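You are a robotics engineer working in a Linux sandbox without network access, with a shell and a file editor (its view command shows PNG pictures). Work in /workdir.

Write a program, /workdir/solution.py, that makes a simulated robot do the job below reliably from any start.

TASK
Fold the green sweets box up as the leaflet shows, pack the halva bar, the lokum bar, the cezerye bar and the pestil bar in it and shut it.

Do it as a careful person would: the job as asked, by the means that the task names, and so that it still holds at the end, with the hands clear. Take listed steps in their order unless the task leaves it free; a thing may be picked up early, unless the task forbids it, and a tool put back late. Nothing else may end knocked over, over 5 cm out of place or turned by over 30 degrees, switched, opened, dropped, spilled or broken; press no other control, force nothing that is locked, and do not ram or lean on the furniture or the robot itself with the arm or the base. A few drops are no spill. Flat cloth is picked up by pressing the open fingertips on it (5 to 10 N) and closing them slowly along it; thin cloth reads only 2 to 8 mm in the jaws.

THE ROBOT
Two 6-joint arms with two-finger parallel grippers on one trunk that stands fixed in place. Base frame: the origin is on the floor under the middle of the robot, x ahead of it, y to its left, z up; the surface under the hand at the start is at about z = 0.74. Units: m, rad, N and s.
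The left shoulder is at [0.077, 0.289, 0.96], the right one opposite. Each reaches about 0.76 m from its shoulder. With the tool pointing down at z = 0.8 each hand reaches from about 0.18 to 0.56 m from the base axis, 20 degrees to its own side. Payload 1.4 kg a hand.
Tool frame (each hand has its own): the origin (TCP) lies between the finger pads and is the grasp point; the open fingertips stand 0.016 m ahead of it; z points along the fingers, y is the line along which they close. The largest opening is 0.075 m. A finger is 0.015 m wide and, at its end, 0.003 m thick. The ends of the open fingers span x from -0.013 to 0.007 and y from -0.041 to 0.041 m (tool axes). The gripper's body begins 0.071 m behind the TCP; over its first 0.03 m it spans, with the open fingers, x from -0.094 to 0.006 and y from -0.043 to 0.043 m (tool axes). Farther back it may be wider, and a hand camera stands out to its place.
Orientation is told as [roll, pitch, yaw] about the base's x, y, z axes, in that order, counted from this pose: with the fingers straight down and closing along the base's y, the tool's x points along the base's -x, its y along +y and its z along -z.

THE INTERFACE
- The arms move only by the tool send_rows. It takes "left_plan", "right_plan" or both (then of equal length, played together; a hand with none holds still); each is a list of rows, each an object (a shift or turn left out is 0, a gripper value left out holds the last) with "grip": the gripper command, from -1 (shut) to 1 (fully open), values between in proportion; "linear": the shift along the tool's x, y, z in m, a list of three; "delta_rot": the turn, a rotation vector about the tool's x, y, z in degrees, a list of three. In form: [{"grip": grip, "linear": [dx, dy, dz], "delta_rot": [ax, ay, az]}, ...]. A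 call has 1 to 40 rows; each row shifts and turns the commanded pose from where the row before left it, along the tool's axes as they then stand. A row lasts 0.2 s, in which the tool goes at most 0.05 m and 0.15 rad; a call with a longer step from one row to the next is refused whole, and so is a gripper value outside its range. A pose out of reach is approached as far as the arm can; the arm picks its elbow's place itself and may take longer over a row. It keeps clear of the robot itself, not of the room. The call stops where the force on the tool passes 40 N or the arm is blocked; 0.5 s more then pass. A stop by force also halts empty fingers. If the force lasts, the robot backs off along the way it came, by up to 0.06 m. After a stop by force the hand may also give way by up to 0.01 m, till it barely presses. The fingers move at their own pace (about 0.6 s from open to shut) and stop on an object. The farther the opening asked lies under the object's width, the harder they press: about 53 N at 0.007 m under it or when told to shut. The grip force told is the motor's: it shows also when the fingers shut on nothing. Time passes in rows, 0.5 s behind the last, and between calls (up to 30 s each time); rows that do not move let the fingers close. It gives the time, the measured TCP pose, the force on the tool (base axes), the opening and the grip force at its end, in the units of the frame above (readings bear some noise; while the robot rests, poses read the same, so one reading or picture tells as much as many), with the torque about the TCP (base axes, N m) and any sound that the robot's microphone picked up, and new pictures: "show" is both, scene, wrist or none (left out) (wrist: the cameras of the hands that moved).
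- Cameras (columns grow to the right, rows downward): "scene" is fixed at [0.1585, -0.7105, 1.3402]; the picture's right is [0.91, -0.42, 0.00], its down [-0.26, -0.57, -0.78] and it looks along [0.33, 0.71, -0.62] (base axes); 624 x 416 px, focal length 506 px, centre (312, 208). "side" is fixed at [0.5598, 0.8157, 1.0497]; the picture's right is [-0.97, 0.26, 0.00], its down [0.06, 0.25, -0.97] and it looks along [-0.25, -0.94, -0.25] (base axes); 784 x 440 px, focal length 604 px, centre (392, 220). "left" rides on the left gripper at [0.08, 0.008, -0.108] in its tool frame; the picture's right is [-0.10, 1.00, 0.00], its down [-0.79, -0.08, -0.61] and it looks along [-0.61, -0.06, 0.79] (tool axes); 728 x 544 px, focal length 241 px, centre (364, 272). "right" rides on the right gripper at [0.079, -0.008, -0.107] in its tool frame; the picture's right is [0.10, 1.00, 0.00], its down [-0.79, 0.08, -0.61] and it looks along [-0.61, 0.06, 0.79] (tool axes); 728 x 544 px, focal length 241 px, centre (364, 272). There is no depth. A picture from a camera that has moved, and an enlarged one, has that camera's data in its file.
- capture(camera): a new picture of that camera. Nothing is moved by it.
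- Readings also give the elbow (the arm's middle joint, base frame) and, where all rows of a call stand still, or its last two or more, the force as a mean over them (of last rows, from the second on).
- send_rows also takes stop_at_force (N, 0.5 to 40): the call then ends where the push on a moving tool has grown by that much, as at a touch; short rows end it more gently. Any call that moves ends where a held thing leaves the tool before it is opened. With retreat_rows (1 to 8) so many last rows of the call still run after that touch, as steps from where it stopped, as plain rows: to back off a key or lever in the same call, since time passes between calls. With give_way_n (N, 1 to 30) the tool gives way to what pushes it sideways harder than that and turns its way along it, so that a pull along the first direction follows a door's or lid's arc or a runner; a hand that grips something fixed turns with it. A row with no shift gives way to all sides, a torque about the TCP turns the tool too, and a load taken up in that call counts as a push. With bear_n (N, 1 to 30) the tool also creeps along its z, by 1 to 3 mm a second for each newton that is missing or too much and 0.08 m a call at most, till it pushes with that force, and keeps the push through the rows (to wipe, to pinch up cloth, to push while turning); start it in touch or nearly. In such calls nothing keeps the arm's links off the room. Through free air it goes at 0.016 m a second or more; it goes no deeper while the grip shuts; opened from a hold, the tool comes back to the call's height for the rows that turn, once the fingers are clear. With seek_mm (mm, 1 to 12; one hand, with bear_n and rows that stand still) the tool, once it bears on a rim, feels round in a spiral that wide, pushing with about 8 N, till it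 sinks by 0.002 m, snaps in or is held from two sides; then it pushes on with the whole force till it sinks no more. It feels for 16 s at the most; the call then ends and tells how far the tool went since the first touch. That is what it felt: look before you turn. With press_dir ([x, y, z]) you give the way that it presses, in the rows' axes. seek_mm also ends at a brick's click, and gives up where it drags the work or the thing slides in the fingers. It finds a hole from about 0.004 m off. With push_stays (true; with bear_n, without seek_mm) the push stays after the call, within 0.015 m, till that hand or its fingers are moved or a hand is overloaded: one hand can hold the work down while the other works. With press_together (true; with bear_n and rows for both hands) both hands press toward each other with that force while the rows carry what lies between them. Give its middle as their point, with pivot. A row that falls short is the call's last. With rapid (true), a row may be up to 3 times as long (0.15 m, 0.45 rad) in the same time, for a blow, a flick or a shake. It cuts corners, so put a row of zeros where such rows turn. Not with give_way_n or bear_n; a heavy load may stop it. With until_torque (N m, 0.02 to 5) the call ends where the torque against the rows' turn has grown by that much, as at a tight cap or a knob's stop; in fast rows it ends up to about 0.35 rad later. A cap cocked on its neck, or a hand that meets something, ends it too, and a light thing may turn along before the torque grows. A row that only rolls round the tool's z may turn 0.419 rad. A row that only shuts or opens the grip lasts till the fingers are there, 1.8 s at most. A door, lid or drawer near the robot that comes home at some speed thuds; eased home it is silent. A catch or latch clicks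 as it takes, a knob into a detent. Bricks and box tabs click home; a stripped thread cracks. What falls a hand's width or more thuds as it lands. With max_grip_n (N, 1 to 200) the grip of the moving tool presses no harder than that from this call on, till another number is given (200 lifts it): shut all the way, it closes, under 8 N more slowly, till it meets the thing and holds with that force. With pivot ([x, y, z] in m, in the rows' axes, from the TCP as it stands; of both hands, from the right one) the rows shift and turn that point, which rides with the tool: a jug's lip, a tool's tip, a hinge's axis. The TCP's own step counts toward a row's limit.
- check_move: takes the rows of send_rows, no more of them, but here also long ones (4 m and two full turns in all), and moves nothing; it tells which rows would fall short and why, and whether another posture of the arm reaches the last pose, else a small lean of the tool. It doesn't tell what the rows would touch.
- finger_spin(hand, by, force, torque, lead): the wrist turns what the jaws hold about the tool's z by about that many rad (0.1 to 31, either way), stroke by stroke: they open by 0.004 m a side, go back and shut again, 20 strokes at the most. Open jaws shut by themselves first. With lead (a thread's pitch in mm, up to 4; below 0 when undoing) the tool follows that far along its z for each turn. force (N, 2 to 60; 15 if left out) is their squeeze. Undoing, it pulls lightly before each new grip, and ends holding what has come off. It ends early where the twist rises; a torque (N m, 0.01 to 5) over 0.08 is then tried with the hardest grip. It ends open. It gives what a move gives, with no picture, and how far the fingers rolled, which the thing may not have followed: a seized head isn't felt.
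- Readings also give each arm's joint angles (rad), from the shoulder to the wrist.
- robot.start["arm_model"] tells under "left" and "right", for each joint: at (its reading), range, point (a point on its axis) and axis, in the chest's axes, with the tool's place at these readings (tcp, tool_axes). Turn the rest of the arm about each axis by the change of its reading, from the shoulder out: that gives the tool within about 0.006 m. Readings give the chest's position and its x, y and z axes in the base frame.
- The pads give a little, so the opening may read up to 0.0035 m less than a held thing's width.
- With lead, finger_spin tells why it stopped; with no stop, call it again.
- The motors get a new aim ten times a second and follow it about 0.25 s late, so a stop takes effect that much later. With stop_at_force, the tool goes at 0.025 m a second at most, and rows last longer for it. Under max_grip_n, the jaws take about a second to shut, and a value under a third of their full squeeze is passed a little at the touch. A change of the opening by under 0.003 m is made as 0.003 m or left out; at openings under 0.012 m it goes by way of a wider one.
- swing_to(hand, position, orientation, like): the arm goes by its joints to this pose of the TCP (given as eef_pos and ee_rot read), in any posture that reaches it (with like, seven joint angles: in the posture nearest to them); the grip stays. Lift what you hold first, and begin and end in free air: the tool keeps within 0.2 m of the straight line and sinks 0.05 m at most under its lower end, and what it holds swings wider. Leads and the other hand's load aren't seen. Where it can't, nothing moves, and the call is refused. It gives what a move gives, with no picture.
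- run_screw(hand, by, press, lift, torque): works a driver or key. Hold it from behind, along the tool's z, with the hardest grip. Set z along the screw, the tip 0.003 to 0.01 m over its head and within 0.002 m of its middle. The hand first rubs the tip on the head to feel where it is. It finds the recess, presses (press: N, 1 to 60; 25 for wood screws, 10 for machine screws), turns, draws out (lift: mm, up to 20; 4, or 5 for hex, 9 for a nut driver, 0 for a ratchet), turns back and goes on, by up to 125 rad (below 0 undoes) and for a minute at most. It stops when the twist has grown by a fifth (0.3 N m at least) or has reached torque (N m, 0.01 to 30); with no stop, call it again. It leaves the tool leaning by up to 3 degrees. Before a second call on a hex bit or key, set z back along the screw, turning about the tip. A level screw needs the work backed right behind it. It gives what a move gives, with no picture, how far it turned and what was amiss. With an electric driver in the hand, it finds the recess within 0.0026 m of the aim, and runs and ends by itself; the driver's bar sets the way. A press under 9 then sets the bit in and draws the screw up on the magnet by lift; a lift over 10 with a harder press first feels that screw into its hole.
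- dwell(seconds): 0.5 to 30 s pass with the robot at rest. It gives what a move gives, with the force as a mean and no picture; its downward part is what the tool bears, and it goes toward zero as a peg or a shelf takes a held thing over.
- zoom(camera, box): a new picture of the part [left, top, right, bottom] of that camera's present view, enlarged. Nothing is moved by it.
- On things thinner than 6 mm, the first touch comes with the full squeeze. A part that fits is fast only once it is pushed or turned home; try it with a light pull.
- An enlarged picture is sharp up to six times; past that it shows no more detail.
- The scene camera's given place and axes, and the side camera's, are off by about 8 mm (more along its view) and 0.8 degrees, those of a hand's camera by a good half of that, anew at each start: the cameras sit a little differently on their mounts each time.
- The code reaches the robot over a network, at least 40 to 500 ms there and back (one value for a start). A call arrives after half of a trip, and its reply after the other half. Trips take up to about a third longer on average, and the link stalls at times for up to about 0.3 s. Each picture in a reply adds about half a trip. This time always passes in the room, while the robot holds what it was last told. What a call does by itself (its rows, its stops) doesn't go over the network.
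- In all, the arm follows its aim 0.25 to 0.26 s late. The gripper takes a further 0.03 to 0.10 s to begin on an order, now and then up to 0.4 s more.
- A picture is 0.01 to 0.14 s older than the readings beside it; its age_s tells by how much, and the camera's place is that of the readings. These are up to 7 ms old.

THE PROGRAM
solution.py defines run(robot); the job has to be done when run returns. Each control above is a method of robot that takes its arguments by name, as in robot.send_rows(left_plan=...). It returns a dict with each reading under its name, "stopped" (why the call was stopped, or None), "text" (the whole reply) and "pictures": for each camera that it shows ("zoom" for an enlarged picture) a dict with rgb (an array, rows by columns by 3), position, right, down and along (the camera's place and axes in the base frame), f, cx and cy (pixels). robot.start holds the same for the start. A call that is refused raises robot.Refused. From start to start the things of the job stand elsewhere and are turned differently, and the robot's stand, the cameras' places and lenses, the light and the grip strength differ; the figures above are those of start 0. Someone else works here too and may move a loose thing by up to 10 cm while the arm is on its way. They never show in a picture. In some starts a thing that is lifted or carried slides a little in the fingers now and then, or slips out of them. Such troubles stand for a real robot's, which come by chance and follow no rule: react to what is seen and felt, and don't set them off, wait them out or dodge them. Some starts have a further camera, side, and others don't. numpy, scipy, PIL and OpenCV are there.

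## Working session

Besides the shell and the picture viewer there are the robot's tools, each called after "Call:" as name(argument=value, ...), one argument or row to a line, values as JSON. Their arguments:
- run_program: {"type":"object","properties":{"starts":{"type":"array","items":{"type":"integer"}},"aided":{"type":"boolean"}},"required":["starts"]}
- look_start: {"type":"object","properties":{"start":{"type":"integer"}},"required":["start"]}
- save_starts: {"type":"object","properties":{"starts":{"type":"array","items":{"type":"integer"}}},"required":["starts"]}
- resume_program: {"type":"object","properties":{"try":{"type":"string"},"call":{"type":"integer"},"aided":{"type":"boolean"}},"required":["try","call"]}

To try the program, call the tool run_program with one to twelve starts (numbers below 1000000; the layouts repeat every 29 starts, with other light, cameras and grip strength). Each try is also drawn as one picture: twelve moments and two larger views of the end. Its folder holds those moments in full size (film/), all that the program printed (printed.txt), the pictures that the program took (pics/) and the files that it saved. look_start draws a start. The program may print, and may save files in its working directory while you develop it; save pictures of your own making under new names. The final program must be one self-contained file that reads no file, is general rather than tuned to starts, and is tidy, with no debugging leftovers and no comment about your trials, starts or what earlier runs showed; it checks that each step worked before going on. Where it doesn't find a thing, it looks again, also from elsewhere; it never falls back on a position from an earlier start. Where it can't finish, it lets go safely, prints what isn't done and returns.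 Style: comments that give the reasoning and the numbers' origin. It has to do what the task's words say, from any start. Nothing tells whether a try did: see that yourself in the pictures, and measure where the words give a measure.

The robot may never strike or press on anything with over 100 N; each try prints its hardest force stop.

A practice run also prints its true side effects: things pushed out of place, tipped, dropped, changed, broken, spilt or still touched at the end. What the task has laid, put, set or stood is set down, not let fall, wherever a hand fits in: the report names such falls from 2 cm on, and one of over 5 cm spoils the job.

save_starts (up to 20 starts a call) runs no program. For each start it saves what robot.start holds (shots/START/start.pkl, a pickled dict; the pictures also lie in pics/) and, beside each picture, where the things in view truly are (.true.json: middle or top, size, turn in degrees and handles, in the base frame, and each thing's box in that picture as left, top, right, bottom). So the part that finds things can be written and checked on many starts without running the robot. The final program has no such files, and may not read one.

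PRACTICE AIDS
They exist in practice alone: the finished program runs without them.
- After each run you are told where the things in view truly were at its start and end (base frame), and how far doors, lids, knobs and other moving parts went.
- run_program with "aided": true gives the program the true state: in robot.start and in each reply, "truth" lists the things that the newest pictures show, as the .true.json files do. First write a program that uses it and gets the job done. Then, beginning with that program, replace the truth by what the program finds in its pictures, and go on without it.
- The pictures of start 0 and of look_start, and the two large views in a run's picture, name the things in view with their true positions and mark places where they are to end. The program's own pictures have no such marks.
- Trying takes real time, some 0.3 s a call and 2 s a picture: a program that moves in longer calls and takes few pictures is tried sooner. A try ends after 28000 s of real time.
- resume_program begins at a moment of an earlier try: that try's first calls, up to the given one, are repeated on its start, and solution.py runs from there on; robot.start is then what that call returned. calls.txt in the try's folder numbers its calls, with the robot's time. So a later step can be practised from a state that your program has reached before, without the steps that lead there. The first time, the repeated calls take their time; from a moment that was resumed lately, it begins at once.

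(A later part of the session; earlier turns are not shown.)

```bash
cd /workdir/dev; cat base.py model.py kin.py
```

```text
import numpy as np, cv2, time, pickle, itertools, re, copy
from collections import Counter
from functools import partial
from types import SimpleNamespace
from scipy.spatial.transform import Rotation as Rot
from scipy.sparse.csgraph import dijkstra
RNG = np.random.default_rng(0)
R0=np.diag([-1.,1.,-1.])
def rot_of(rpy): return Rot.from_euler('xyz',rpy).as_matrix()@R0
def rpy_of(R): return Rot.from_matrix(R@R0).as_euler('xyz')
def rv(v): return Rot.from_rotvec(v).as_matrix()
def lg(R): return Rot.from_matrix(R).as_rotvec()
def Rz(d): return rv([0,0,np.radians(d)])
def Ry(d): return rv([0,np.radians(d),0])
def Rx(d): return rv([np.radians(d),0,0])
def apply(R, v): return (R @ np.asarray(v)[..., None])[..., 0]
# ---------------------------------------------------------------- the blank
CARD = 0.003
def _mirror(half):
    return half + [(-x, y) for x, y in reversed(half)]
def _panels():
    P = {}
    def add(name, parent, pivot, axis, outline):
        P[name] = dict(parent=parent, pivot=np.array([*pivot, 0.]) / 1000, axis=np.array([*axis, 0.]),
                       outline=np.array(outline, float) / 1000)
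    add('base', None, (0, 0), (1, 0), _mirror([(96.5, -66.6), (96.5, -63.1), (96.5, 63.1), (96.5, 66.6)]))
    add('front', 'base', (0, -66.6), (-1, 0), _mirror([(96.5, -66.6), (98, -73), (98, -111.5), (93.5, -111.5)]))
    add('top', 'front', (0, -111.5), (-1, 0), _mirror([(93.5, -111.5), (93.5, -118.3)]))
    add('inner', 'top', (0, -118.3), (-1, 0), _mirror([(93.5, -118.3), (90, -159.9), (70.7, -159.9), (68, -162.9), (38, -162.9), (35.2, -159.9)]))
    add('back', 'base', (0, 66.6), (1, 0), _mirror([(96.5, 66.6), (96.5, 111.5), (92.5, 111.5)]))
    add('lid', 'back', (0, 111.5), (1, 0), _mirror([(92.5, 111.5), (92.5, 118.4), (92.5, 227.4), (92.5, 234.5), (87.3, 234.5)]))
    add('flap', 'lid', (0, 234.5), (1, 0), _mirror([(87.3, 234.5), (75.5, 271)]))
    for tag, s in (('+', 1), ('-', -1)):
        def side(points):
            return [(s * x, y) for x, y in points]
        add('side' + tag, 'base', (s * 96.5, 0), (0, -s), side([(96.5, -63.1), (100.5, -63.1), (139.2, -63.1), (141.5, -63.1), (141.5, 63.1), (139.2, 63.1), (100.5, 63.1), (96.5, 63.1)]))
        add('fear' + tag, 'side' + tag, (0, -63.1), (-1, 0), side([(100.5, -63.1), (139.2, -63.1), (139.2, -100.8), (129.2, -120.6), (100.5, -120.6)]))
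        add('bear' + tag, 'side' + tag, (0, 63.1), (1, 0), side([(100.5, 63.1), (139.2, 63.1), (139.2, 95.3), (129.7, 114.6), (100.5, 114.6)]))
        add('wing' + tag, 'lid', (s * 91.8, 0), (0, -s), side([(92.5, 118.4), (99.5, 119.6), (106, 123.5), (114.7, 132.8), (121.6, 143), (129.1, 158), (129.1, 213), (92.5, 227.4)]))
    return P
PANELS = _panels()
NAMES = list(PANELS)
HINGES = NAMES[1:]
SLOTS = [np.array([(s * 35, -57.3), (s * 72, -57.3), (s * 72, -62.6), (s * 35, -62.6)]) / 1000 for s in (1, -1)]

def _edges(step=0.005):
    """Sample points on the outlines: panel, place, tangent, outward normal, cut (True) or crease."""
    rows = []
    rings = [(i, PANELS[n]['outline'], 1) for i, n in enumerate(NAMES)] + [(0, s, -1) for s in SLOTS]
    keys = [set() for _ in NAMES]
    for i, ring, _ in rings:
        for a, b in zip(ring, np.roll(ring, -1, 0)):
            keys[i].add(frozenset((tuple(a), tuple(b))))
    for i, ring, sense in rings:
        nxt = np.roll(ring, -1, 0)
        sense *= np.sign(np.sum(ring[:, 0] * nxt[:, 1] - ring[:, 1] * nxt[:, 0]))
        for a, b in zip(ring, nxt):
            length = np.linalg.norm(b - a)
            if length < 0.0055:
                continue
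            t = (b - a) / length
            other = [j for j in range(len(NAMES)) if j != i and frozenset((tuple(a), tuple(b))) in keys[j]]
            n = max(1, int(length / step))
            for u in (np.arange(n) + 0.5) / n:
                rows.append((i, *(a + u * (b - a)), *t, sense * t[1], -sense * t[0], other[0] if other else -1))
    rows = np.array(rows)
    z = np.zeros((len(rows), 1))
    return rows[:, 0].astype(int), np.c_[rows[:, 1:3], z], np.c_[rows[:, 3:5], z], np.c_[rows[:, 5:7], z], rows[:, 7].astype(int)
E_PANEL, E_POINT, E_TAN, E_OUT, E_OTHER = _edges()

def _label_map():
    lab = np.full((1000, 640), -1, np.int16)
    for i, n in enumerate(NAMES):
        cv2.fillPoly(lab, [np.round((PANELS[n]['outline'] + [0.16, 0.2]) * 2000 * 16).astype(np.int32)], i, shift=4)
    for s in SLOTS:
        cv2.fillPoly(lab, [np.round((s + [0.16, 0.2]) * 2000 * 16).astype(np.int32)], -1, shift=4)
    return lab
LABELS = _label_map()

def axis_turn(axis, angle):
    x, y, z = axis
    K = np.array([[0, -z, y], [z, 0, -x], [-y, x, 0]])
    return np.eye(3) + np.sin(angle) * K + (1 - np.cos(angle)) * K @ K

class Box:
    """Pose of the floor panel (its mid-plane) and the 14 crease angles in degrees."""
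    def __init__(self, pos, R, angles=None):
        self.pos, self.R = np.array(pos, float), np.array(R, float)
        self.ang = dict.fromkeys(HINGES, 0.0)
        self.ang.update(angles or {})
    def copy(self, **angles):
        return Box(self.pos, self.R, {**self.ang, **angles})
    def with_(self, angles):
        return Box(self.pos, self.R, {**self.ang, **angles})
    @property
    def yaw(self):
        return np.degrees(np.arctan2(self.R[1, 0], self.R[0, 0]))
    def frames(self):
        Rs, ts = [self.R], [self.pos]
        for n in HINGES:
            p = PANELS[n]
            j = NAMES.index(p['parent'])
            Q = axis_turn(p['axis'], np.radians(self.ang[n]))
            Rs.append(Rs[j] @ Q)
            ts.append(ts[j] + Rs[j] @ (p['pivot'] - Q @ p['pivot']))
        return np.array(Rs), np.array(ts)
    def at(self, x, y, z=0.0, panel='base'):
        """Base-frame place of a point given in mm in the flat blank's axes, riding on a panel."""
        Rs, ts = self.frames()
        i = NAMES.index(panel)
        return ts[i] + Rs[i] @ (np.array([x, y, z]) / 1000)
    def local(self, P):
        return (np.asarray(P) - self.pos) @ self.R * 1000

def first_hit(frames, eye, rays):
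    """For rays from eye: the parameter and the panel of the nearest hit (inf and -1 for none)."""
    best, who = np.full(len(rays), np.inf), np.full(len(rays), -1)
    for i, (R, t) in enumerate(zip(*frames)):
        o, d = (eye - t) @ R, rays @ R
        with np.errstate(divide='ignore', invalid='ignore'):
            s = np.nan_to_num(-o[2] / d[:, 2], nan=-1, posinf=-1, neginf=-1)
        ij = np.clip((o[:2] + s[:, None] * d[:, :2] + [0.16, 0.2]) * 2000 + 0.5, 0, [639, 999]).astype(int)
        hit = (LABELS[ij[:, 1], ij[:, 0]] == i) & (s > 0) & (s < best)
        best[hit], who[hit] = s[hit], i
    return best, who

class View:
    """A picture with its camera; R's columns are the camera's right, down and along."""
    def __init__(self, pic):
        self.rgb = np.asarray(pic['rgb'])
        self.pos = np.array(pic['position'], float)
        self.R = Rot.from_matrix(np.array([pic['right'], pic['down'], pic['along']], float).T).as_matrix()
        self.f, self.c = float(pic['f']), np.array([pic['cx'], pic['cy']], float) - 0.5
        self.size = np.array(self.rgb.shape[1::-1])
        self._feat, self.colours, self.balls = None, None, (np.zeros((0, 3)), np.zeros(0))
    def hidden(self, P):
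        """Whether an arm is in the way of each point."""
        c, r = self.balls[0] - self.pos, self.balls[1] + 0.003
        far = np.linalg.norm(c, axis=1) > r + 0.03
        c, r, d = c[far], r[far], np.linalg.norm(P - self.pos, axis=1, keepdims=True)
        along = (P - self.pos) / d @ c.T
        return np.any((along > 0) & (along < d) & (np.sum(c * c, 1) - along ** 2 < r * r), 1)
    def project(self, P):
        q = (np.asarray(P) - self.pos) @ self.R
        return self.c + self.f * q[..., :2] / np.maximum(q[..., 2:], 1e-3), q[..., 2]
    def rays(self, uv):
        uv = np.asarray(uv, float)
        return np.concatenate([(uv - self.c) / self.f, np.ones(uv.shape[:-1] + (1,))], -1) @ self.R.T
    def on_plane(self, uv, z):
        d = self.rays(uv)
        return self.pos + d * ((z - self.pos[2]) / d[..., 2:])
    @property
    def feat(self):
        """Per pixel: greenness (card about 0.25, wood under -0.05, grey 0) and log brightness."""
        if self._feat is None:
            im = cv2.GaussianBlur(self.rgb.astype(np.float32), (0, 0), 0.7)
            r, g, b = im[..., 0], im[..., 1], im[..., 2]
            green = np.minimum(g - r, 2 * (g - b) + 0.15 * g) / (g + r + 12)
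            self._feat = np.dstack([green, np.log(g + 6)])
        return self._feat
    def sample(self, uv):
        uv = uv.astype(np.float32)
        return cv2.remap(self.feat, uv[..., 0], uv[..., 1], cv2.INTER_LINEAR, borderMode=cv2.BORDER_REPLICATE)

def visible_edges(view, frames, k=np.arange(len(E_PANEL)), variants=None):
    """The outline samples k that the view can see past the panels at `frames`, each on the card's face that looks
    at the camera. With `variants`, a list of frames, the samples are taken on each of these."""
    Rs, ts = map(np.array, zip(*(variants or [frames])))
    variant, k = np.repeat(np.arange(len(Rs)), len(k)), np.tile(k, len(Rs))
    panel, outward, cut = E_PANEL[k], E_OUT[k], E_OTHER[k] < 0
    R, t = Rs[variant, panel], ts[variant, panel]
    ray = t + apply(R, E_POINT[k]) - view.pos
    ray /= np.linalg.norm(ray, axis=1, keepdims=True)
    facing = -np.sum(R[:, :, 2] * ray, 1)
    flat = E_POINT[k] + np.sign(facing)[:, None] * [0, 0, CARD / 2]
    P, outward = t + apply(R, flat), apply(R, outward)
    uv, depth = view.project(P)
    tan = view.project(P + 0.001 * apply(R, E_TAN[k]))[0] - uv
    normal = np.c_[tan[:, 1], -tan[:, 0]] / (np.linalg.norm(tan, axis=1, keepdims=True) + 1e-9)
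    normal *= np.sign(np.sum(normal * (view.project(P + 0.001 * outward)[0] - uv), 1))[:, None]
    ok = (depth > 0.03) & (np.abs(facing) > 0.1) & np.all((uv > 3) & (uv < view.size - 4), 1)
    # A crease counts only where it is a silhouette: its two panels show opposite faces.
    ok &= cut | (facing * np.sum(Rs[variant, E_OTHER[k], :, 2] * ray, 1) > 0)
    s, who = first_hit(frames, view.pos, (P - 0.0015 * outward - view.pos)[ok])
    ok[ok] = ((s > 0.995) | (who == panel[ok])) & ~view.hidden(P[ok])
    uv, normal, px_per_m = uv[ok], normal[ok], view.f / depth[ok]
    behind = first_hit(frames, view.pos, view.rays(uv + normal * (0.0022 * px_per_m)[:, None]))[1]
    # Where the cut side of the card shows, it is a brown line even against green.
    cut_shows = (cut * np.maximum(0, -np.sum(outward * ray, 1)))[ok] * CARD * px_per_m
    return dict(k=k[ok], variant=variant[ok], flat=flat[ok], uv=uv, normal=normal, scale=px_per_m, behind=behind, cut=cut_shows)

def find_edges(view, e, reach):
    """Along each sample's normal, the nearest clear end of the green face within reach (m)."""
    n = len(e['k'])
    if n == 0:
        return np.zeros(0), np.zeros(0)
    half = np.maximum(reach * e['scale'], 3.0)
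    N = int(np.clip(half.max(), 6, 60))
    step = np.maximum(half / N, 0.5)
    s = np.arange(-N - 3, N + 4)[None] * step[:, None]
    uv = e['uv'][:, None] + s[..., None] * e['normal'][:, None]
    tan = np.c_[-e['normal'][:, 1], e['normal'][:, 0]][:, None] * np.maximum(1, 0.0007 * e['scale'])[:, None, None]
    F = (view.sample(uv) + view.sample(uv + tan) + view.sample(uv - tan)) / 3
    g, lum = F[..., 0], F[..., 1]
    inner, outer = (g[:, 1:-5] + g[:, :-6]) / 2, np.minimum(g[:, 5:-1], g[:, 6:])
    drop = (g[:, 1:-5] + g[:, 2:-4] - g[:, 4:-2] - g[:, 5:-1]) / 2
    shade = np.abs(lum[:, 1:-5] + lum[:, 2:-4] - lum[:, 4:-2] - lum[:, 5:-1]) / 2
    on_green = ((e['behind'] >= 0) & (e['cut'] < 1.0))[:, None]
    score = np.where(on_green, np.maximum(drop, 0.4 * shade * (outer > 0.1)), drop) * (inner > 0.1)
    s = s[:, 3:-3]
    score *= (np.abs(s) <= half[:, None]) & np.all((uv > 0) & (uv < view.size - 1), 2)[:, 3:-3]
    peak = np.zeros_like(score, bool)
    peak[:, 1:-1] = (score[:, 1:-1] >= score[:, :-2]) & (score[:, 1:-1] > score[:, 2:]) & (score[:, 1:-1] > 0.04)
    j = np.clip(np.argmax(peak * np.minimum(score, 0.15) * (1.2 - np.abs(s) / half[:, None]), 1), 1, score.shape[1] - 2)
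    i = np.arange(n)
    a, b, c = score[i, j - 1], score[i, j], score[i, j + 1]
    offset = s[i, j] + step * np.clip(0.5 * (a - c) / np.minimum(a - 2 * b + c, -1e-6), -0.5, 0.5)
    return offset, peak[i, j] * np.minimum(1, b / 0.12)

# ---------------------------------------------------------------- arm kinematics
JOINTS = [0, 1, 3, 4, 5, 6]
class Chain:
    """The six turning joints of one arm, from robot.start['arm_model']."""
    def __init__(self, start, hand):
        m = start['arm_model'][hand]
        chest = np.array(start['chest position'], float)
        self.q0 = np.array(m['at'])[JOINTS]
        self.lo, self.hi = np.array(m['range'])[JOINTS].T
        self.point = np.array(m['point'])[JOINTS] + chest
        self.axis = np.array(m['axis'])[JOINTS]
        self.axis /= np.linalg.norm(self.axis, axis=1, keepdims=True)
        self.tcp = np.array(m['tcp']) + chest
        self.R = Rot.from_matrix(np.array(m['tool_axes']).T).as_matrix()
        # With all joints at zero the arm stands upright, which gives the link lengths.
        p, R, points, axes = self.links(np.zeros(6))
        wrist = np.array([points[5, 0], points[4, 1], points[4, 2]])
        self.side = np.sign(axes[0, 2])
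        self.foot, self.shoulder, self.wrist = points[0], points[1], (wrist - p) @ R
        fore = points[3] - points[2]
        self.lengths = points[2, 2] - points[1, 2], np.hypot(fore[0], fore[2]), wrist[2] - points[3, 2]
        self.crook = np.arctan2(fore[0], fore[2])
    def links(self, q):
        """The tool's place and axes, and a point on each joint's axis and that axis, for (arrays of) joint angles."""
        R, t, points, axes = np.tile(np.eye(3), q.shape[:-1] + (1, 1)), np.zeros(q.shape[:-1] + (3,)), [], []
        for j, (p, a) in enumerate(zip(self.point, self.axis)):
            points.append(R @ p + t)
            axes.append(R @ a)
            Q = axis_turn(a, (q - self.q0)[..., j, None, None])
            R, t = R @ Q, t + apply(R, p - Q @ p)
        return R @ self.tcp + t, R @ self.R, np.stack(points, -2), np.stack(axes, -2)
    def fk(self, q):
        return self.links(q)[:2]
    def jac(self, q):
        p, R, points, axes = self.links(q)
        return p, R, np.concatenate([np.cross(axes, p[..., None, :] - points), axes], -1).swapaxes(-1, -2)
    def loaded(self, q, push):
        """The command at which the soft joints, standing at q, exert a force and torque."""
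        return q + apply(self.jac(q)[2].swapaxes(-1, -2), push) / STIFF
    def ik(self, p, R):
        """Joint angles for (arrays of) poses in closed form, the room to the nearest joint limit or
        to a stretched elbow (rad, below 0: out of reach), and elbow, wrist hinge and wrist."""
        upper, fore, hand = self.lengths
        wrist = p + R @ self.wrist
        d = wrist - self.foot
        yaw = np.arctan2(d[..., 1], d[..., 0])
        out = np.stack([np.cos(yaw), np.sin(yaw), 0 * yaw], -1)
        across, up = np.cross(UP, out), 0 * out + UP
        def dot(a, b):
            return np.sum(a * b, -1)
        def ray(angle):
            return np.sin(angle)[..., None] * out + np.cos(angle)[..., None] * up
        x, y, z = R[..., 0], R[..., 1], R[..., 2]
        pitch = np.arctan2(dot(z, out), z[..., 2]) % (2 * np.pi)
        q5 = np.arccos(np.clip(self.side * dot(z, across), -1, 1))
        q6 = np.arctan2(-self.side * dot(y, ray(pitch + np.pi / 2)), dot(x, ray(pitch + np.pi / 2)))
        hinge = wrist - hand * ray(pitch)
        shoulder = self.foot * [1, 1, 0] + (self.shoulder[0] - self.foot[0]) * out + self.shoulder[2] * up
        a, b = dot(hinge - shoulder, out), (hinge - shoulder)[..., 2]
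        cos = (a * a + b * b - upper ** 2 - fore ** 2) / (2 * upper * fore)
        bend = np.arccos(np.clip(cos, -1, 1))
        q2 = np.arctan2(a, b) - np.arctan2(fore * np.sin(bend), upper + fore * np.cos(bend))
        q3 = bend - self.crook
        q = np.stack([self.side * yaw, q2, q3, pitch - q2 - q3, q5, q6], -1)
        room = np.minimum(np.minimum(q - self.lo, self.hi - q).min(-1), np.minimum(bend - 0.35, 4 * (0.94 - cos) + 0.1))
        room = np.minimum(room, np.sin(q5) - 0.35)
        return q, room, np.stack([shoulder + upper * ray(q2), hinge, wrist, wrist - 0.07 * ray(pitch + np.pi / 2), shoulder,
                                  hinge - 0.19 * ray(q2 + q3)], -2)
UP = np.array([0.0, 0.0, 1.0])
STIFF = np.array([80., 80., 80., 10., 10., 10.])

# ---------------------------------------------------------------- shapes for keeping clear
def _finger_balls():
    """Balls (x, y from the pad, z, radius; mm) that fill one finger, a triangular plate."""
    balls = []
    for z, x0, x1, r in ((14.6, -4, 4.8, 1.4), (11, -7.5, 4.8, 1.7), (6, -11.5, 4.8, 2.2), (0, -16, 4.5, 2.8), (-8, -22, 4.5, 3.6),
                         (-17, -29, 4.5, 4.5), (-28, -38, 4, 6), (-41, -50, 2, 9), (-58, -80, -1, 14)):
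        for x in np.linspace(x0, x1, int((x1 - x0) / (1.6 * r + 4)) + 2):
            balls.append((x, r + 0.05 * (16 - z), z, r))
    return balls + [(x, 26, -66, 10) for x in (-84, -60, -36, -14, 2)]
FINGER = np.array(_finger_balls()) / 1000
PALM = np.array([(x, y, -88, 19) for x in (-80, -56, -32, -8) for y in (-30, 0, 30)]
                + [(-44, 0, z, 32) for z in (-110, -135, -160, -185)] + [(-82, 0, -112, 20)]
                + [(x, 0, -126, 8) for x in (0, 20, 40, 60)] + [(90, 0, -120, 21)]) / 1000

def hand_balls(opening):
    f = FINGER + [0, opening / 2, 0, 0]
    return np.r_[f, f * [1, -1, 1, 1], PALM]

NO_LOAD = np.tile(PALM[12], (3, 1))

def arm_balls(p, R, joints, opening, load=NO_LOAD):
    """Centres (poses x balls x 3) and radii of the hand, what it carries, the wrist and the forearm."""
    b = np.r_[hand_balls(opening), load]
    elbow, hinge, wrist, motor, shoulder, kink = joints.transpose(1, 0, 2)
    arm = np.stack([wrist, (wrist + motor) / 2, motor, (motor + hinge) / 2] + [hinge + u * (kink - hinge) for u in (0, 0.25, 0.5, 0.75, 1)]
                   + [(kink + elbow) / 2] + [elbow + u * (shoulder - elbow) for u in (0, 0.2, 0.4, 0.6)], 1)
    return np.concatenate([p[:, None] + b[:, :3] @ R.transpose(0, 2, 1), arm], 1), np.r_[b[:, 3], ARM_RADII]

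def block_gap(centres, radii, block):
    """Distance of each ball from a block given by its middle, axes and half sizes."""
    middle, R, half = block
    d = np.abs((centres - middle) @ R) - half
    return np.linalg.norm(np.maximum(d, 0), axis=-1) + np.minimum(d.max(-1), 0) - radii

def ball_gap(a, ra, b, rb):
    """Least distance between two sets of balls, for each pose."""
    d2 = np.sum(a * a, -1)[:, :, None] + np.sum(b * b, -1)[:, None] - 2 * a @ b.transpose(0, 2, 1)
    return (np.sqrt(np.maximum(d2, 0)) - ra[:, None] - rb).min((1, 2))
def block(middle, half, R=np.eye(3)):
    return np.array(middle, float), R, np.array(half, float)
TRUNK = {'plate': block((0, 0, 0.835), (0.155, 0.45, 0.048)), 'column': block((0, 0, 0.4), (0.137, 0.16, 0.4)), 'post': block((0, 0, 1.2), (0.04, 0.04, 0.35)),
         'left': block((0.07, 0.3, 0.94), (0.06, 0.06, 0.07)), 'right': block((0.07, -0.3, 0.94), (0.06, 0.06, 0.07))}
ARM_RADII = np.array([36, 36, 41, 42, 51, 46, 46, 50, 54, 58, 62, 54, 50, 50]) / 1000
ARM_BALLS = len(ARM_RADII)
```

```bash
cd /workdir/dev; cat core.py
```

```text
# ---------------------------------------------------------------- hands
HANDS = ('left', 'right')
TABLE = 0.74
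TIP = np.array([0.0, 0.0, 0.016])
PEAK = np.array([0.006, 0.0, 0.0155])
OPEN = 0.075

def carried(pose, before, after):
    """Poses that have moved with the box."""
    Q = after.R @ before.R.T
    return after.pos + (pose[0] - before.pos) @ Q.T, Q @ pose[1]

class Key:
    """One step of a hand, for one variant or an array of them: the true pose, the jaws' opening, the state of the
    box then, and the force and torque that the hand exerts. `loads` lists (force, tool point at which it acts)."""
    def __init__(self, p, R, opening=0.0, box=None, loads=(), ask=None):
        self.p, self.R, self.opening, self.box = p, R, opening, box
        self.ask = opening if ask is None else ask
        self.cost = 0.0
        self.into = None          # the way into a panel that resists with an unknown force
        self.rise = 0.0           # how steeply the finger has to rise with that panel's edge
        self.grip = None          # the force that the jaws are to be limited to from here on
        self.least = 0.0          # the opening under which the jaws have missed what they should hold
        self.push = np.zeros(p.shape[:-1] + (6,))
        for force, point in loads:
            self.push[..., :3] += force
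            self.push[..., 3:] += np.cross(apply(R, point), force)
    def one(self):
        key = Key(self.p[0], self.R[0], self.opening, self.box, ask=self.ask)
        key.push, key.into, key.rise, key.least, key.grip = self.push[0], self.into, self.rise, self.least, self.grip
        return key
    def plus(self, force):
        key = Key(self.p, self.R, self.opening, self.box, [(force, TIP)], self.ask)
        key.push += self.push
        return key
    def carried(self, before, after):
        """The same step when the box is at another place."""
        key = Key(*carried((self.p, self.R), before, after), self.opening, after.with_(self.box.ang), ask=self.ask)
        key.push = (self.push.reshape(-1, 3) @ before.R @ after.R.T).reshape(self.push.shape)
        return key
    def following(self, box):
        """The same step when the box has slid a little."""
        key = copy.copy(self)
        key.p, key.box = self.p + box.pos - self.box.pos, Box(box.pos, self.box.R, self.box.ang)
        return key
    def off(self, shift, opening=None, box=None):
        """The same pose, shifted and without load."""
        return Key(self.p + shift, self.R, self.opening if opening is None else opening, box or self.box)

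class Hand:
    load = NO_LOAD                    # balls round what it carries, in tool axes
    def __init__(self, start, name):
        self.name, self.chain = name, Chain(start, name)
        self.q = self.chain.q0.copy()
        self.slack = np.zeros(6)      # side of the gear play that each joint rests on, -1 to 1
        self.read(start)
        self.cmd = self.q.copy()      # joint angles of the commanded pose
        self.sense = np.zeros(6)      # side of the friction band that the command is on
        self.band = np.array([[-6, -25, -26, -14, -10, -11], [6, 25, 10, 17, 10, 11]]) / 1000
        self.aim = self.q.copy()      # joint angles wanted at the end of the last move
        self.push = np.zeros(6)       # force and torque about the TCP that it is to exert
        self.extra = np.zeros(3)      # the part of that force which makes up for a panel's resistance
        self.opening = OPEN
        self.holds = None             # the panel that it presses on the table
        self.err = np.zeros(24)
    def read(self, r):
        self.stands_at(np.array(r[self.name + '_eef_pos'], float), rot_of(r[self.name + '_ee_rot']), np.array(r[self.name + '_joint angles'], float)[JOINTS])
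        self.force = np.array(r[self.name + '_ft_force'], float)
        self.width = float(r[self.name + '_grip_width'])
    def stands_at(self, p_read, R_read, q):
        """The pose is told more finely than the joint angles, so these are fitted to it."""
        self.p_read, self.R_read = p_read, R_read
        p, R, J = self.chain.jac(q)
        q = q + np.linalg.solve(J.T @ J + 1e-5 * np.eye(6), J.T @ np.r_[p_read - p, lg(R_read @ R.T)])
        self.travel = np.abs(q - self.q)
        self.slack = np.clip(self.slack + (q - self.q) / 0.012, -1, 1)
        self.q = q
    def true(self, q=None, err=None, slack=None):
        q = self.q if q is None else q
        e = self.err if err is None else err
        slack = self.slack if slack is None else slack
        p, R = self.chain.fk(q + e[:6] + e[6:12] * slack)
        return p + e[12:15] + R @ e[18:21], rv(e[15:18]) @ R
    def camera(self, err=None):
        e = self.err if err is None else err
        p, R = self.true(err=e)
        Q = rv(e[21:24])
        return p + R @ (PEAK + Q @ (self.eye[0] - PEAK)), R @ Q @ self.eye[1]
    def key(self, q=None):
        s = Key(*self.true(q), self.width, ask=self.opening)
        s.push = self.push
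        return s
    def tip(self, point=TIP):
        p, R = self.true()
        return p + R @ point
    def solve(self, p, R, slack):
        """Joint readings at which the hand truly has this pose."""
        e = self.err
        shift = e[:6] + e[6:12] * slack
        q, room, _ = self.chain.ik(p - e[12:15] - R @ e[18:21], rv(-e[15:18]) @ R)
        return q - shift, room
    def command(self, q, sense, push):
        lo, hi = self.band
        q = self.chain.loaded(q, push) if np.any(push) else q
        return np.clip(q + (lo + hi) / 2 + sense * (hi - lo) / 2, self.chain.lo + 0.01, self.chain.hi - 0.01)
    def told(self, p, R, push):
        """Roughly the pose that is commanded when the hand truly has this one."""
        return self.chain.fk(self.command(self.solve(p, R, 0)[0], 0, push))
    def learn(self, before):
        """A move against next to no force shows how far each joint trails its command."""
        miss = self.aim - self.q
        for j in np.flatnonzero((np.abs(self.sense) == 1) & (((self.q - before) * self.sense > 0.004) | (miss * self.sense > 0))):
            self.band[int(self.sense[j] > 0), j] += 0.5 * np.clip(miss[j], -0.012, 0.012)
        middle, half = np.clip(self.band.mean(0), -0.04, 0.04), np.clip((self.band[1] - self.band[0]) / 2, 0.002, 0.05)
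        self.band = np.array([middle - half, middle + half])
    def follow(self, poses, pushes):
        """Commands that lead the hand through true poses, each a friction band ahead of the joints."""
        out, slack = [], self.slack.copy()
        if not np.any(self.push):
            self.aim = self.q
        for i, (p, R) in enumerate(poses):
            q, room = self.solve(p, R, slack)
            if room < 0:
                note('out of reach', self.name, np.round(p, 3), round(room, 3))
            slack = np.clip(slack + (q - self.aim) / 0.012, -1, 1)
            self.sense = np.clip(self.sense + (q - self.aim) / 0.002, -1, 1)
            self.aim = q
            self.push = np.array(pushes[i], float)
            out.append(self.command(q, self.sense, self.push))
        return out
    def rows(self, commands):
        out = []
        for q in commands:
            (p0, Ra), (p1, Rb) = self.chain.fk(self.cmd), self.chain.fk(q)
            w = lg(Ra.T @ Rb)
            n = int(max(np.linalg.norm(p1 - p0) / 0.049, np.linalg.norm(w) / 0.148)) + 1
            for i in range(n):
                out.append({'linear': ((Ra @ rv(w * i / n)).T @ (p1 - p0) / n).tolist(), 'delta_rot': np.degrees(w / n).tolist()})
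            self.cmd = q
        return out

def between(a, b, point=TIP, step=0.02, turn=6.0, least=1):
    """Poses from a (left out) to b that move the given tool point along a straight line."""
    (pa, Ra), (pb, Rb) = a, b
    ta, tb, w = pa + Ra @ point, pb + Rb @ point, lg(Rb @ Ra.T)
    n = max(least, int(max(np.linalg.norm(tb - ta) / step, np.degrees(np.linalg.norm(w)) / turn)) + 1)
    out = []
    for u in np.arange(1, n + 1) / n:
        R = rv(u * w) @ Ra
        out.append((ta + u * (tb - ta) - R @ point, R))
    return out

def pose_at(P, R, point=TIP):
    return np.asarray(P, float) - R @ point, R

FINE = (0.012, 0.006, 0.003, 0.002, 0.0015)      # how far from its expected place an edge is sought, round by round
WIDE = (0.03, 0.02) + FINE
class World:
    """The robot and one Kalman filter over the box, both arms' errors and the fixed cameras' errors."""
    NB = 4 + len(HINGES)
    def __init__(self, robot):
        self.robot, self.last = robot, robot.start
        self.hands = {h: Hand(robot.start, h) for h in HANDS}
        self.fixed = {c: View(p) for c, p in robot.start['pictures'].items() if c not in HANDS}
        self.cam_err = {c: np.zeros(6) for c in self.fixed}
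        sd = [0.05, 0.05, 0.002, 0.3] + [0.002] * len(HINGES)
        self.slot = {}
        for h, hand in self.hands.items():
            v = View(robot.start['pictures'][h])
            hand.eye = hand.mount = (v.pos - hand.p_read) @ hand.R_read, hand.R_read.T @ v.R
            self.slot[h] = slice(len(sd), len(sd) + 24)
            sd += [0.015, 0.015, 0.02, 0.035, 0.035, 0.035] + [0.004, 0.003, 0.003, 0.008, 0.008, 0.012] + LOCAL_SD + [0.004] * 3 + [0.007] * 3
        for c in self.fixed:
            self.slot[c] = slice(len(sd), len(sd) + 6)
            sd += [0.01] * 3 + [0.012] * 3
        self.P = np.diag(np.square(sd))
        self.cameras = [*HANDS, *self.fixed]
        self.box, self.table = None, None
        self.things = {}              # blocks round the leaflet and the bars that lie outside the box
        self.packed = {}              # the place across the box (mm) of each bar in it
        self.free = set()             # the creases that have been worked and aren't locked, so that they may move
        self.clicks, self.slipped = 0, False
        self.tries = Counter()        # how often each step has been tried
        self.whim = 0.0               # how much chance counts in the choice of a stroke
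    def took(self, r):
        self.last = r
        for h, hand in self.hands.items():
            before = hand.tip()
            hand.read(r)
            if hand.holds:
                # The fingertip grips the card better than the table does, so it moves only along with the box.
                self.box = Box(self.box.pos + (hand.tip() - before) * [1, 1, 0], self.box.R, self.box.ang)
            keep = np.exp(-np.linalg.norm(hand.travel) / 0.6)
            k = np.arange(12, 18) + self.slot[h].start
            hand.err[12:18] *= keep
            self.P[k] *= keep
            self.P[:, k] *= keep
            self.P[k, k] += (1 - keep ** 2) * np.square(LOCAL_SD)
        return r
    def play(self, commands, opening=None, rest=2, **options):
        plans = {h: self.hands[h].rows(c) for h, c in commands.items()}
        for h, w in (opening or {}).items():
            w = np.atleast_1d(w)
            self.hands[h].opening = w[-1]
            plans[h] = plans.get(h) or [{} for _ in w]
            for i, width in enumerate(w):
                plans[h][i * len(plans[h]) // len(w)]['grip'] = float(np.clip(2 * width / OPEN - 1, -1, 1))
        n = max(map(len, plans.values())) + rest
        for i in range(0, n, 40):
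            part = {h + '_plan': [dict(row) for row in (p + [{'linear': [0, 0, 0]}] * n)[i:min(n, i + 40)]] for h, p in plans.items()}
            r = self.took(self.robot.send_rows(**part, **options))
            if any(w in r['text'] for w in ('click','thud','crack')): note('SOUND',[l for l in r['text'].split('\n') if any(w in l for w in ('click','thud','crack'))],[k for k in r if 'sound' in k])
            self.clicks += r['text'].count('click')
            self.slipped = 'left the tool' in (r['stopped'] or '')
            # A row that falls short does no harm if the arm catches up by the last one.
            short = ' '.join(re.findall(r'out of reach[^:]*: row ([\d ]+)', r['text'])).split()
            if short: note('SHORT', [l[-120:] for l in r['text'].split('\n') if 'reach' in l])
            if r['stopped'] or str(min(n - i, 40)) in short:
                note('STOP', r['stopped'] and r['stopped'][:70], [r[h + '_ft_force'] for h in HANDS])
                # A stop makes the measured poses the commanded ones, so a hand that holds the box down has to press anew.
                for h, hand in self.hands.items():
                    if r['stopped'] or h in plans:
                        push, hand.cmd, hand.aim, hand.push = hand.push, hand.q.copy(), hand.q.copy(), np.zeros(6)
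                        if hand.holds and h not in plans and self.slipped:
                            self.took(self.robot.send_rows(**{h + '_plan': hand.rows(hand.follow([hand.true()] * 2, [push / 2, push]))}))
                return False
        return True
    def shift_state(self, dx):
        b = self.box
        self.box = Box(b.pos + dx[:3], axis_turn((0, 0, 1), dx[3]) @ b.R, {n: b.ang[n] + np.degrees(d) for n, d in zip(HINGES, dx[4:])})
        for h, hand in self.hands.items():
            hand.err += dx[self.slot[h]]
        for c in self.fixed:
            self.cam_err[c] += dx[self.slot[c]]
    def loosen(self, shift, turn, creases=0.0):
        """The box may have shifted (m) and turned, and its free creases may have moved (degrees), by about this much."""
        creases = np.radians(creases) * np.array([n in self.free for n in HINGES])
        self.P[:self.NB, :self.NB] += np.diag(np.square(np.r_[shift, shift, 0, np.radians(turn), creases]))
    def pin(self, angles):
        """Creases that are locked at known angles."""
        k = [4 + HINGES.index(n) for n in angles]
        self.box, self.free = self.box.with_(angles), self.free - set(angles)
        self.P[k], self.P[:, k], self.P[k, k] = 0, 0, 0.01 ** 2
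    def place_view(self, camera, pic):
        """The view at its corrected place, and how that place depends on the filter's state."""
        v = View(pic)
        H = np.zeros((6, len(self.P)))
        if camera in self.hands:
            hand = self.hands[camera]
            R = v.R @ hand.mount[1].T
            hand.stands_at(v.pos - R @ hand.mount[0], R, hand.q)
            v.pos, v.R = hand.camera()
            for j in range(24):
                p, R = hand.camera(hand.err + 1e-5 * np.eye(24)[j])
                H[:, self.slot[camera].start + j] = np.r_[p - v.pos, lg(R @ v.R.T)] / 1e-5
            v.noise = [0.0003] * 3 + [0.002] * 3
        else:
            e = self.cam_err[camera]
            v.pos, v.R = self.fixed[camera].pos + e[:3], rv(e[3:]) @ self.fixed[camera].R
            H[:, self.slot[camera]] = np.eye(6)
            v.noise = [0.0003] * 3 + [0.0002] * 3
        v.H, v.camera = H, camera
        balls = [shape_of(self, h) for h in HANDS]
        v.balls = np.concatenate([b[0][0] for b in balls]), np.concatenate([b[2] for b in balls])
        v.range, v.green = np.linalg.norm(v.pos - self.box.pos), np.clip(v.feat[..., 0] / 0.1, -1, 1) * unhidden(v)
        return v
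    def trial(self, views, guesses, reaches=FINE, moved=0.0):
        """The state fitted to pictures from the best of some guesses at the box, which may have `moved` that far unseen."""
        P = self.P + np.diag(np.square(np.r_[moved, moved, 0, 5 * moved, np.zeros(len(self.P) - 4)]))
        H = np.vstack([np.eye(self.NB, len(P))] + [v.H for v in views])
        S = H @ P @ H.T + np.diag(np.square([1e-5] * self.NB + sum((v.noise for v in views), [])))
        K, trials = P @ H.T @ np.linalg.inv(S), []
        for box in guesses:
            placed_views = [copy.copy(v) for v in views]
            z, S_after, good, seen, fitted = fit(box, placed_views, S, reaches)
            trials.append(SimpleNamespace(box=box, z=z, step=K @ z, P=P - K @ (S - S_after) @ K.T, good=good, seen=seen, fitted=fitted, views=placed_views, moved=moved,
                                          score=good.sum() - 0.3 * seen.sum() + 0.15 * green_covered(fitted, placed_views), share=good.sum() / max(seen.sum(), 60)))
        return max(trials, key=lambda t: t.score + 4 * (t is trials[0]))
    def accept(self, trial, views):
        self.box, self.P = trial.box, (trial.P + trial.P.T) / 2
        self.shift_state(trial.step)
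        for v, d in zip(views, trial.z[self.NB:].reshape(-1, 6)):
            v.pos, v.R = v.pos + d[:3], rv(d[3:]) @ v.R
LOCAL_SD = [0.0015] * 3 + [0.006] * 3

def fit(box, views, prior, reaches):
    """The step of the box's pose, its creases and each camera's pose that makes the outlines match."""
    nb = World.NB
    x = np.zeros(len(prior))
    stiffness = np.linalg.inv(prior)
    first = [(v.pos.copy(), v.R.copy()) for v in views]
    def place(x):
        for i, (v, (p, R)) in enumerate(zip(views, first)):
            d = x[nb + 6 * i:nb + 6 * i + 6]
            v.pos, v.R = p + d[:3], rv(d[3:]) @ R
        return Box(box.pos + x[:3], axis_turn((0, 0, 1), x[3]) @ box.R, {n: box.ang[n] + np.degrees(d) for n, d in zip(HINGES, x[4:])})
    for reach in reaches:
        b = place(x)
        Rs, ts = b.frames()
        rs, Js, ws, noises, panels, seen = [], [], [], [], [], []
        for i, v in enumerate(views):
            e = visible_edges(v, (Rs, ts))
            off, w = find_edges(v, e, reach)
            m = w > 0
            k, scale = E_PANEL[e['k'][m]], e['scale'][m]
            P = ts[k] + np.einsum('nij,nj->ni', Rs[k], e['flat'][m])
            q, n = (P - v.pos) @ v.R, e['normal'][m]
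            g = np.c_[n, -np.sum(n * q[:, :2], 1) / q[:, 2]] @ v.R.T    # metres across the edge per metre of the point
            J = np.zeros((len(P), len(x)))
            J[:, :3], J[:, 3] = g, np.cross(P - b.pos, g)[:, 2]
            for j, name in enumerate(HINGES):
                R, t = Rs[j + 1], ts[j + 1]
                J[:, 4 + j] = RIDES[j + 1, k] * (np.cross(P - t - R @ PANELS[name]['pivot'], g) @ (R @ PANELS[name]['axis']))
            J[:, nb + 6 * i:nb + 6 * i + 6] = -np.c_[g, np.cross(P - v.pos, g)]
            rs.append(-off[m] / scale), Js.append(J), ws.append(w[m]), noises.append(np.hypot(0.0005, 0.7 / scale))
            panels.append(k), seen.append(E_PANEL[e['k']])
        r, J, weight, noise, panel, seen = map(np.concatenate, (rs, Js, ws, noises, panels, seen))
        dx = np.zeros(len(x))
        for width in (reach, reach / 2, reach / 4, reach / 4):
            c = np.maximum(width, noise)
            w = 0.5 * weight / (1 + ((r + J @ dx) / c) ** 2) ** 2 / c ** 2
            A = J.T @ (J * w[:, None]) + stiffness
            dx = -np.linalg.solve(A, J.T @ (w * r) + stiffness @ x)
        x += dx
    good = np.abs(r + J @ dx) < 1.5 * noise
    return x, np.linalg.inv(A), np.bincount(panel[good], minlength=len(NAMES)), np.bincount(seen, minlength=len(NAMES)), place(x)

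def green_covered(box, views):
    """The area of green that the box covers in the pictures, less that of other colours, in squares of 4 mm."""
    total = 0
    for v in views:
        step = max(0.004 * v.f / v.range, 3)
        uv = np.stack(np.meshgrid(*[np.arange(0, n, step) for n in v.size]), -1).reshape(-1, 2).astype(int)
        uv = uv[first_hit(box.frames(), v.pos, v.rays(uv))[1] >= 0]
        total += v.green[uv[:, 1], uv[:, 0]].sum() * (step * v.range / v.f / 0.004) ** 2
    return total

def _rides():
    M = np.eye(len(NAMES))
    for i, n in enumerate(NAMES[1:], 1):
        M[:, i] += M[:, NAMES.index(PANELS[n]['parent'])]
    return M
RIDES = _rides()   # RIDES[a, b] is 1 where panel b moves with crease a
```

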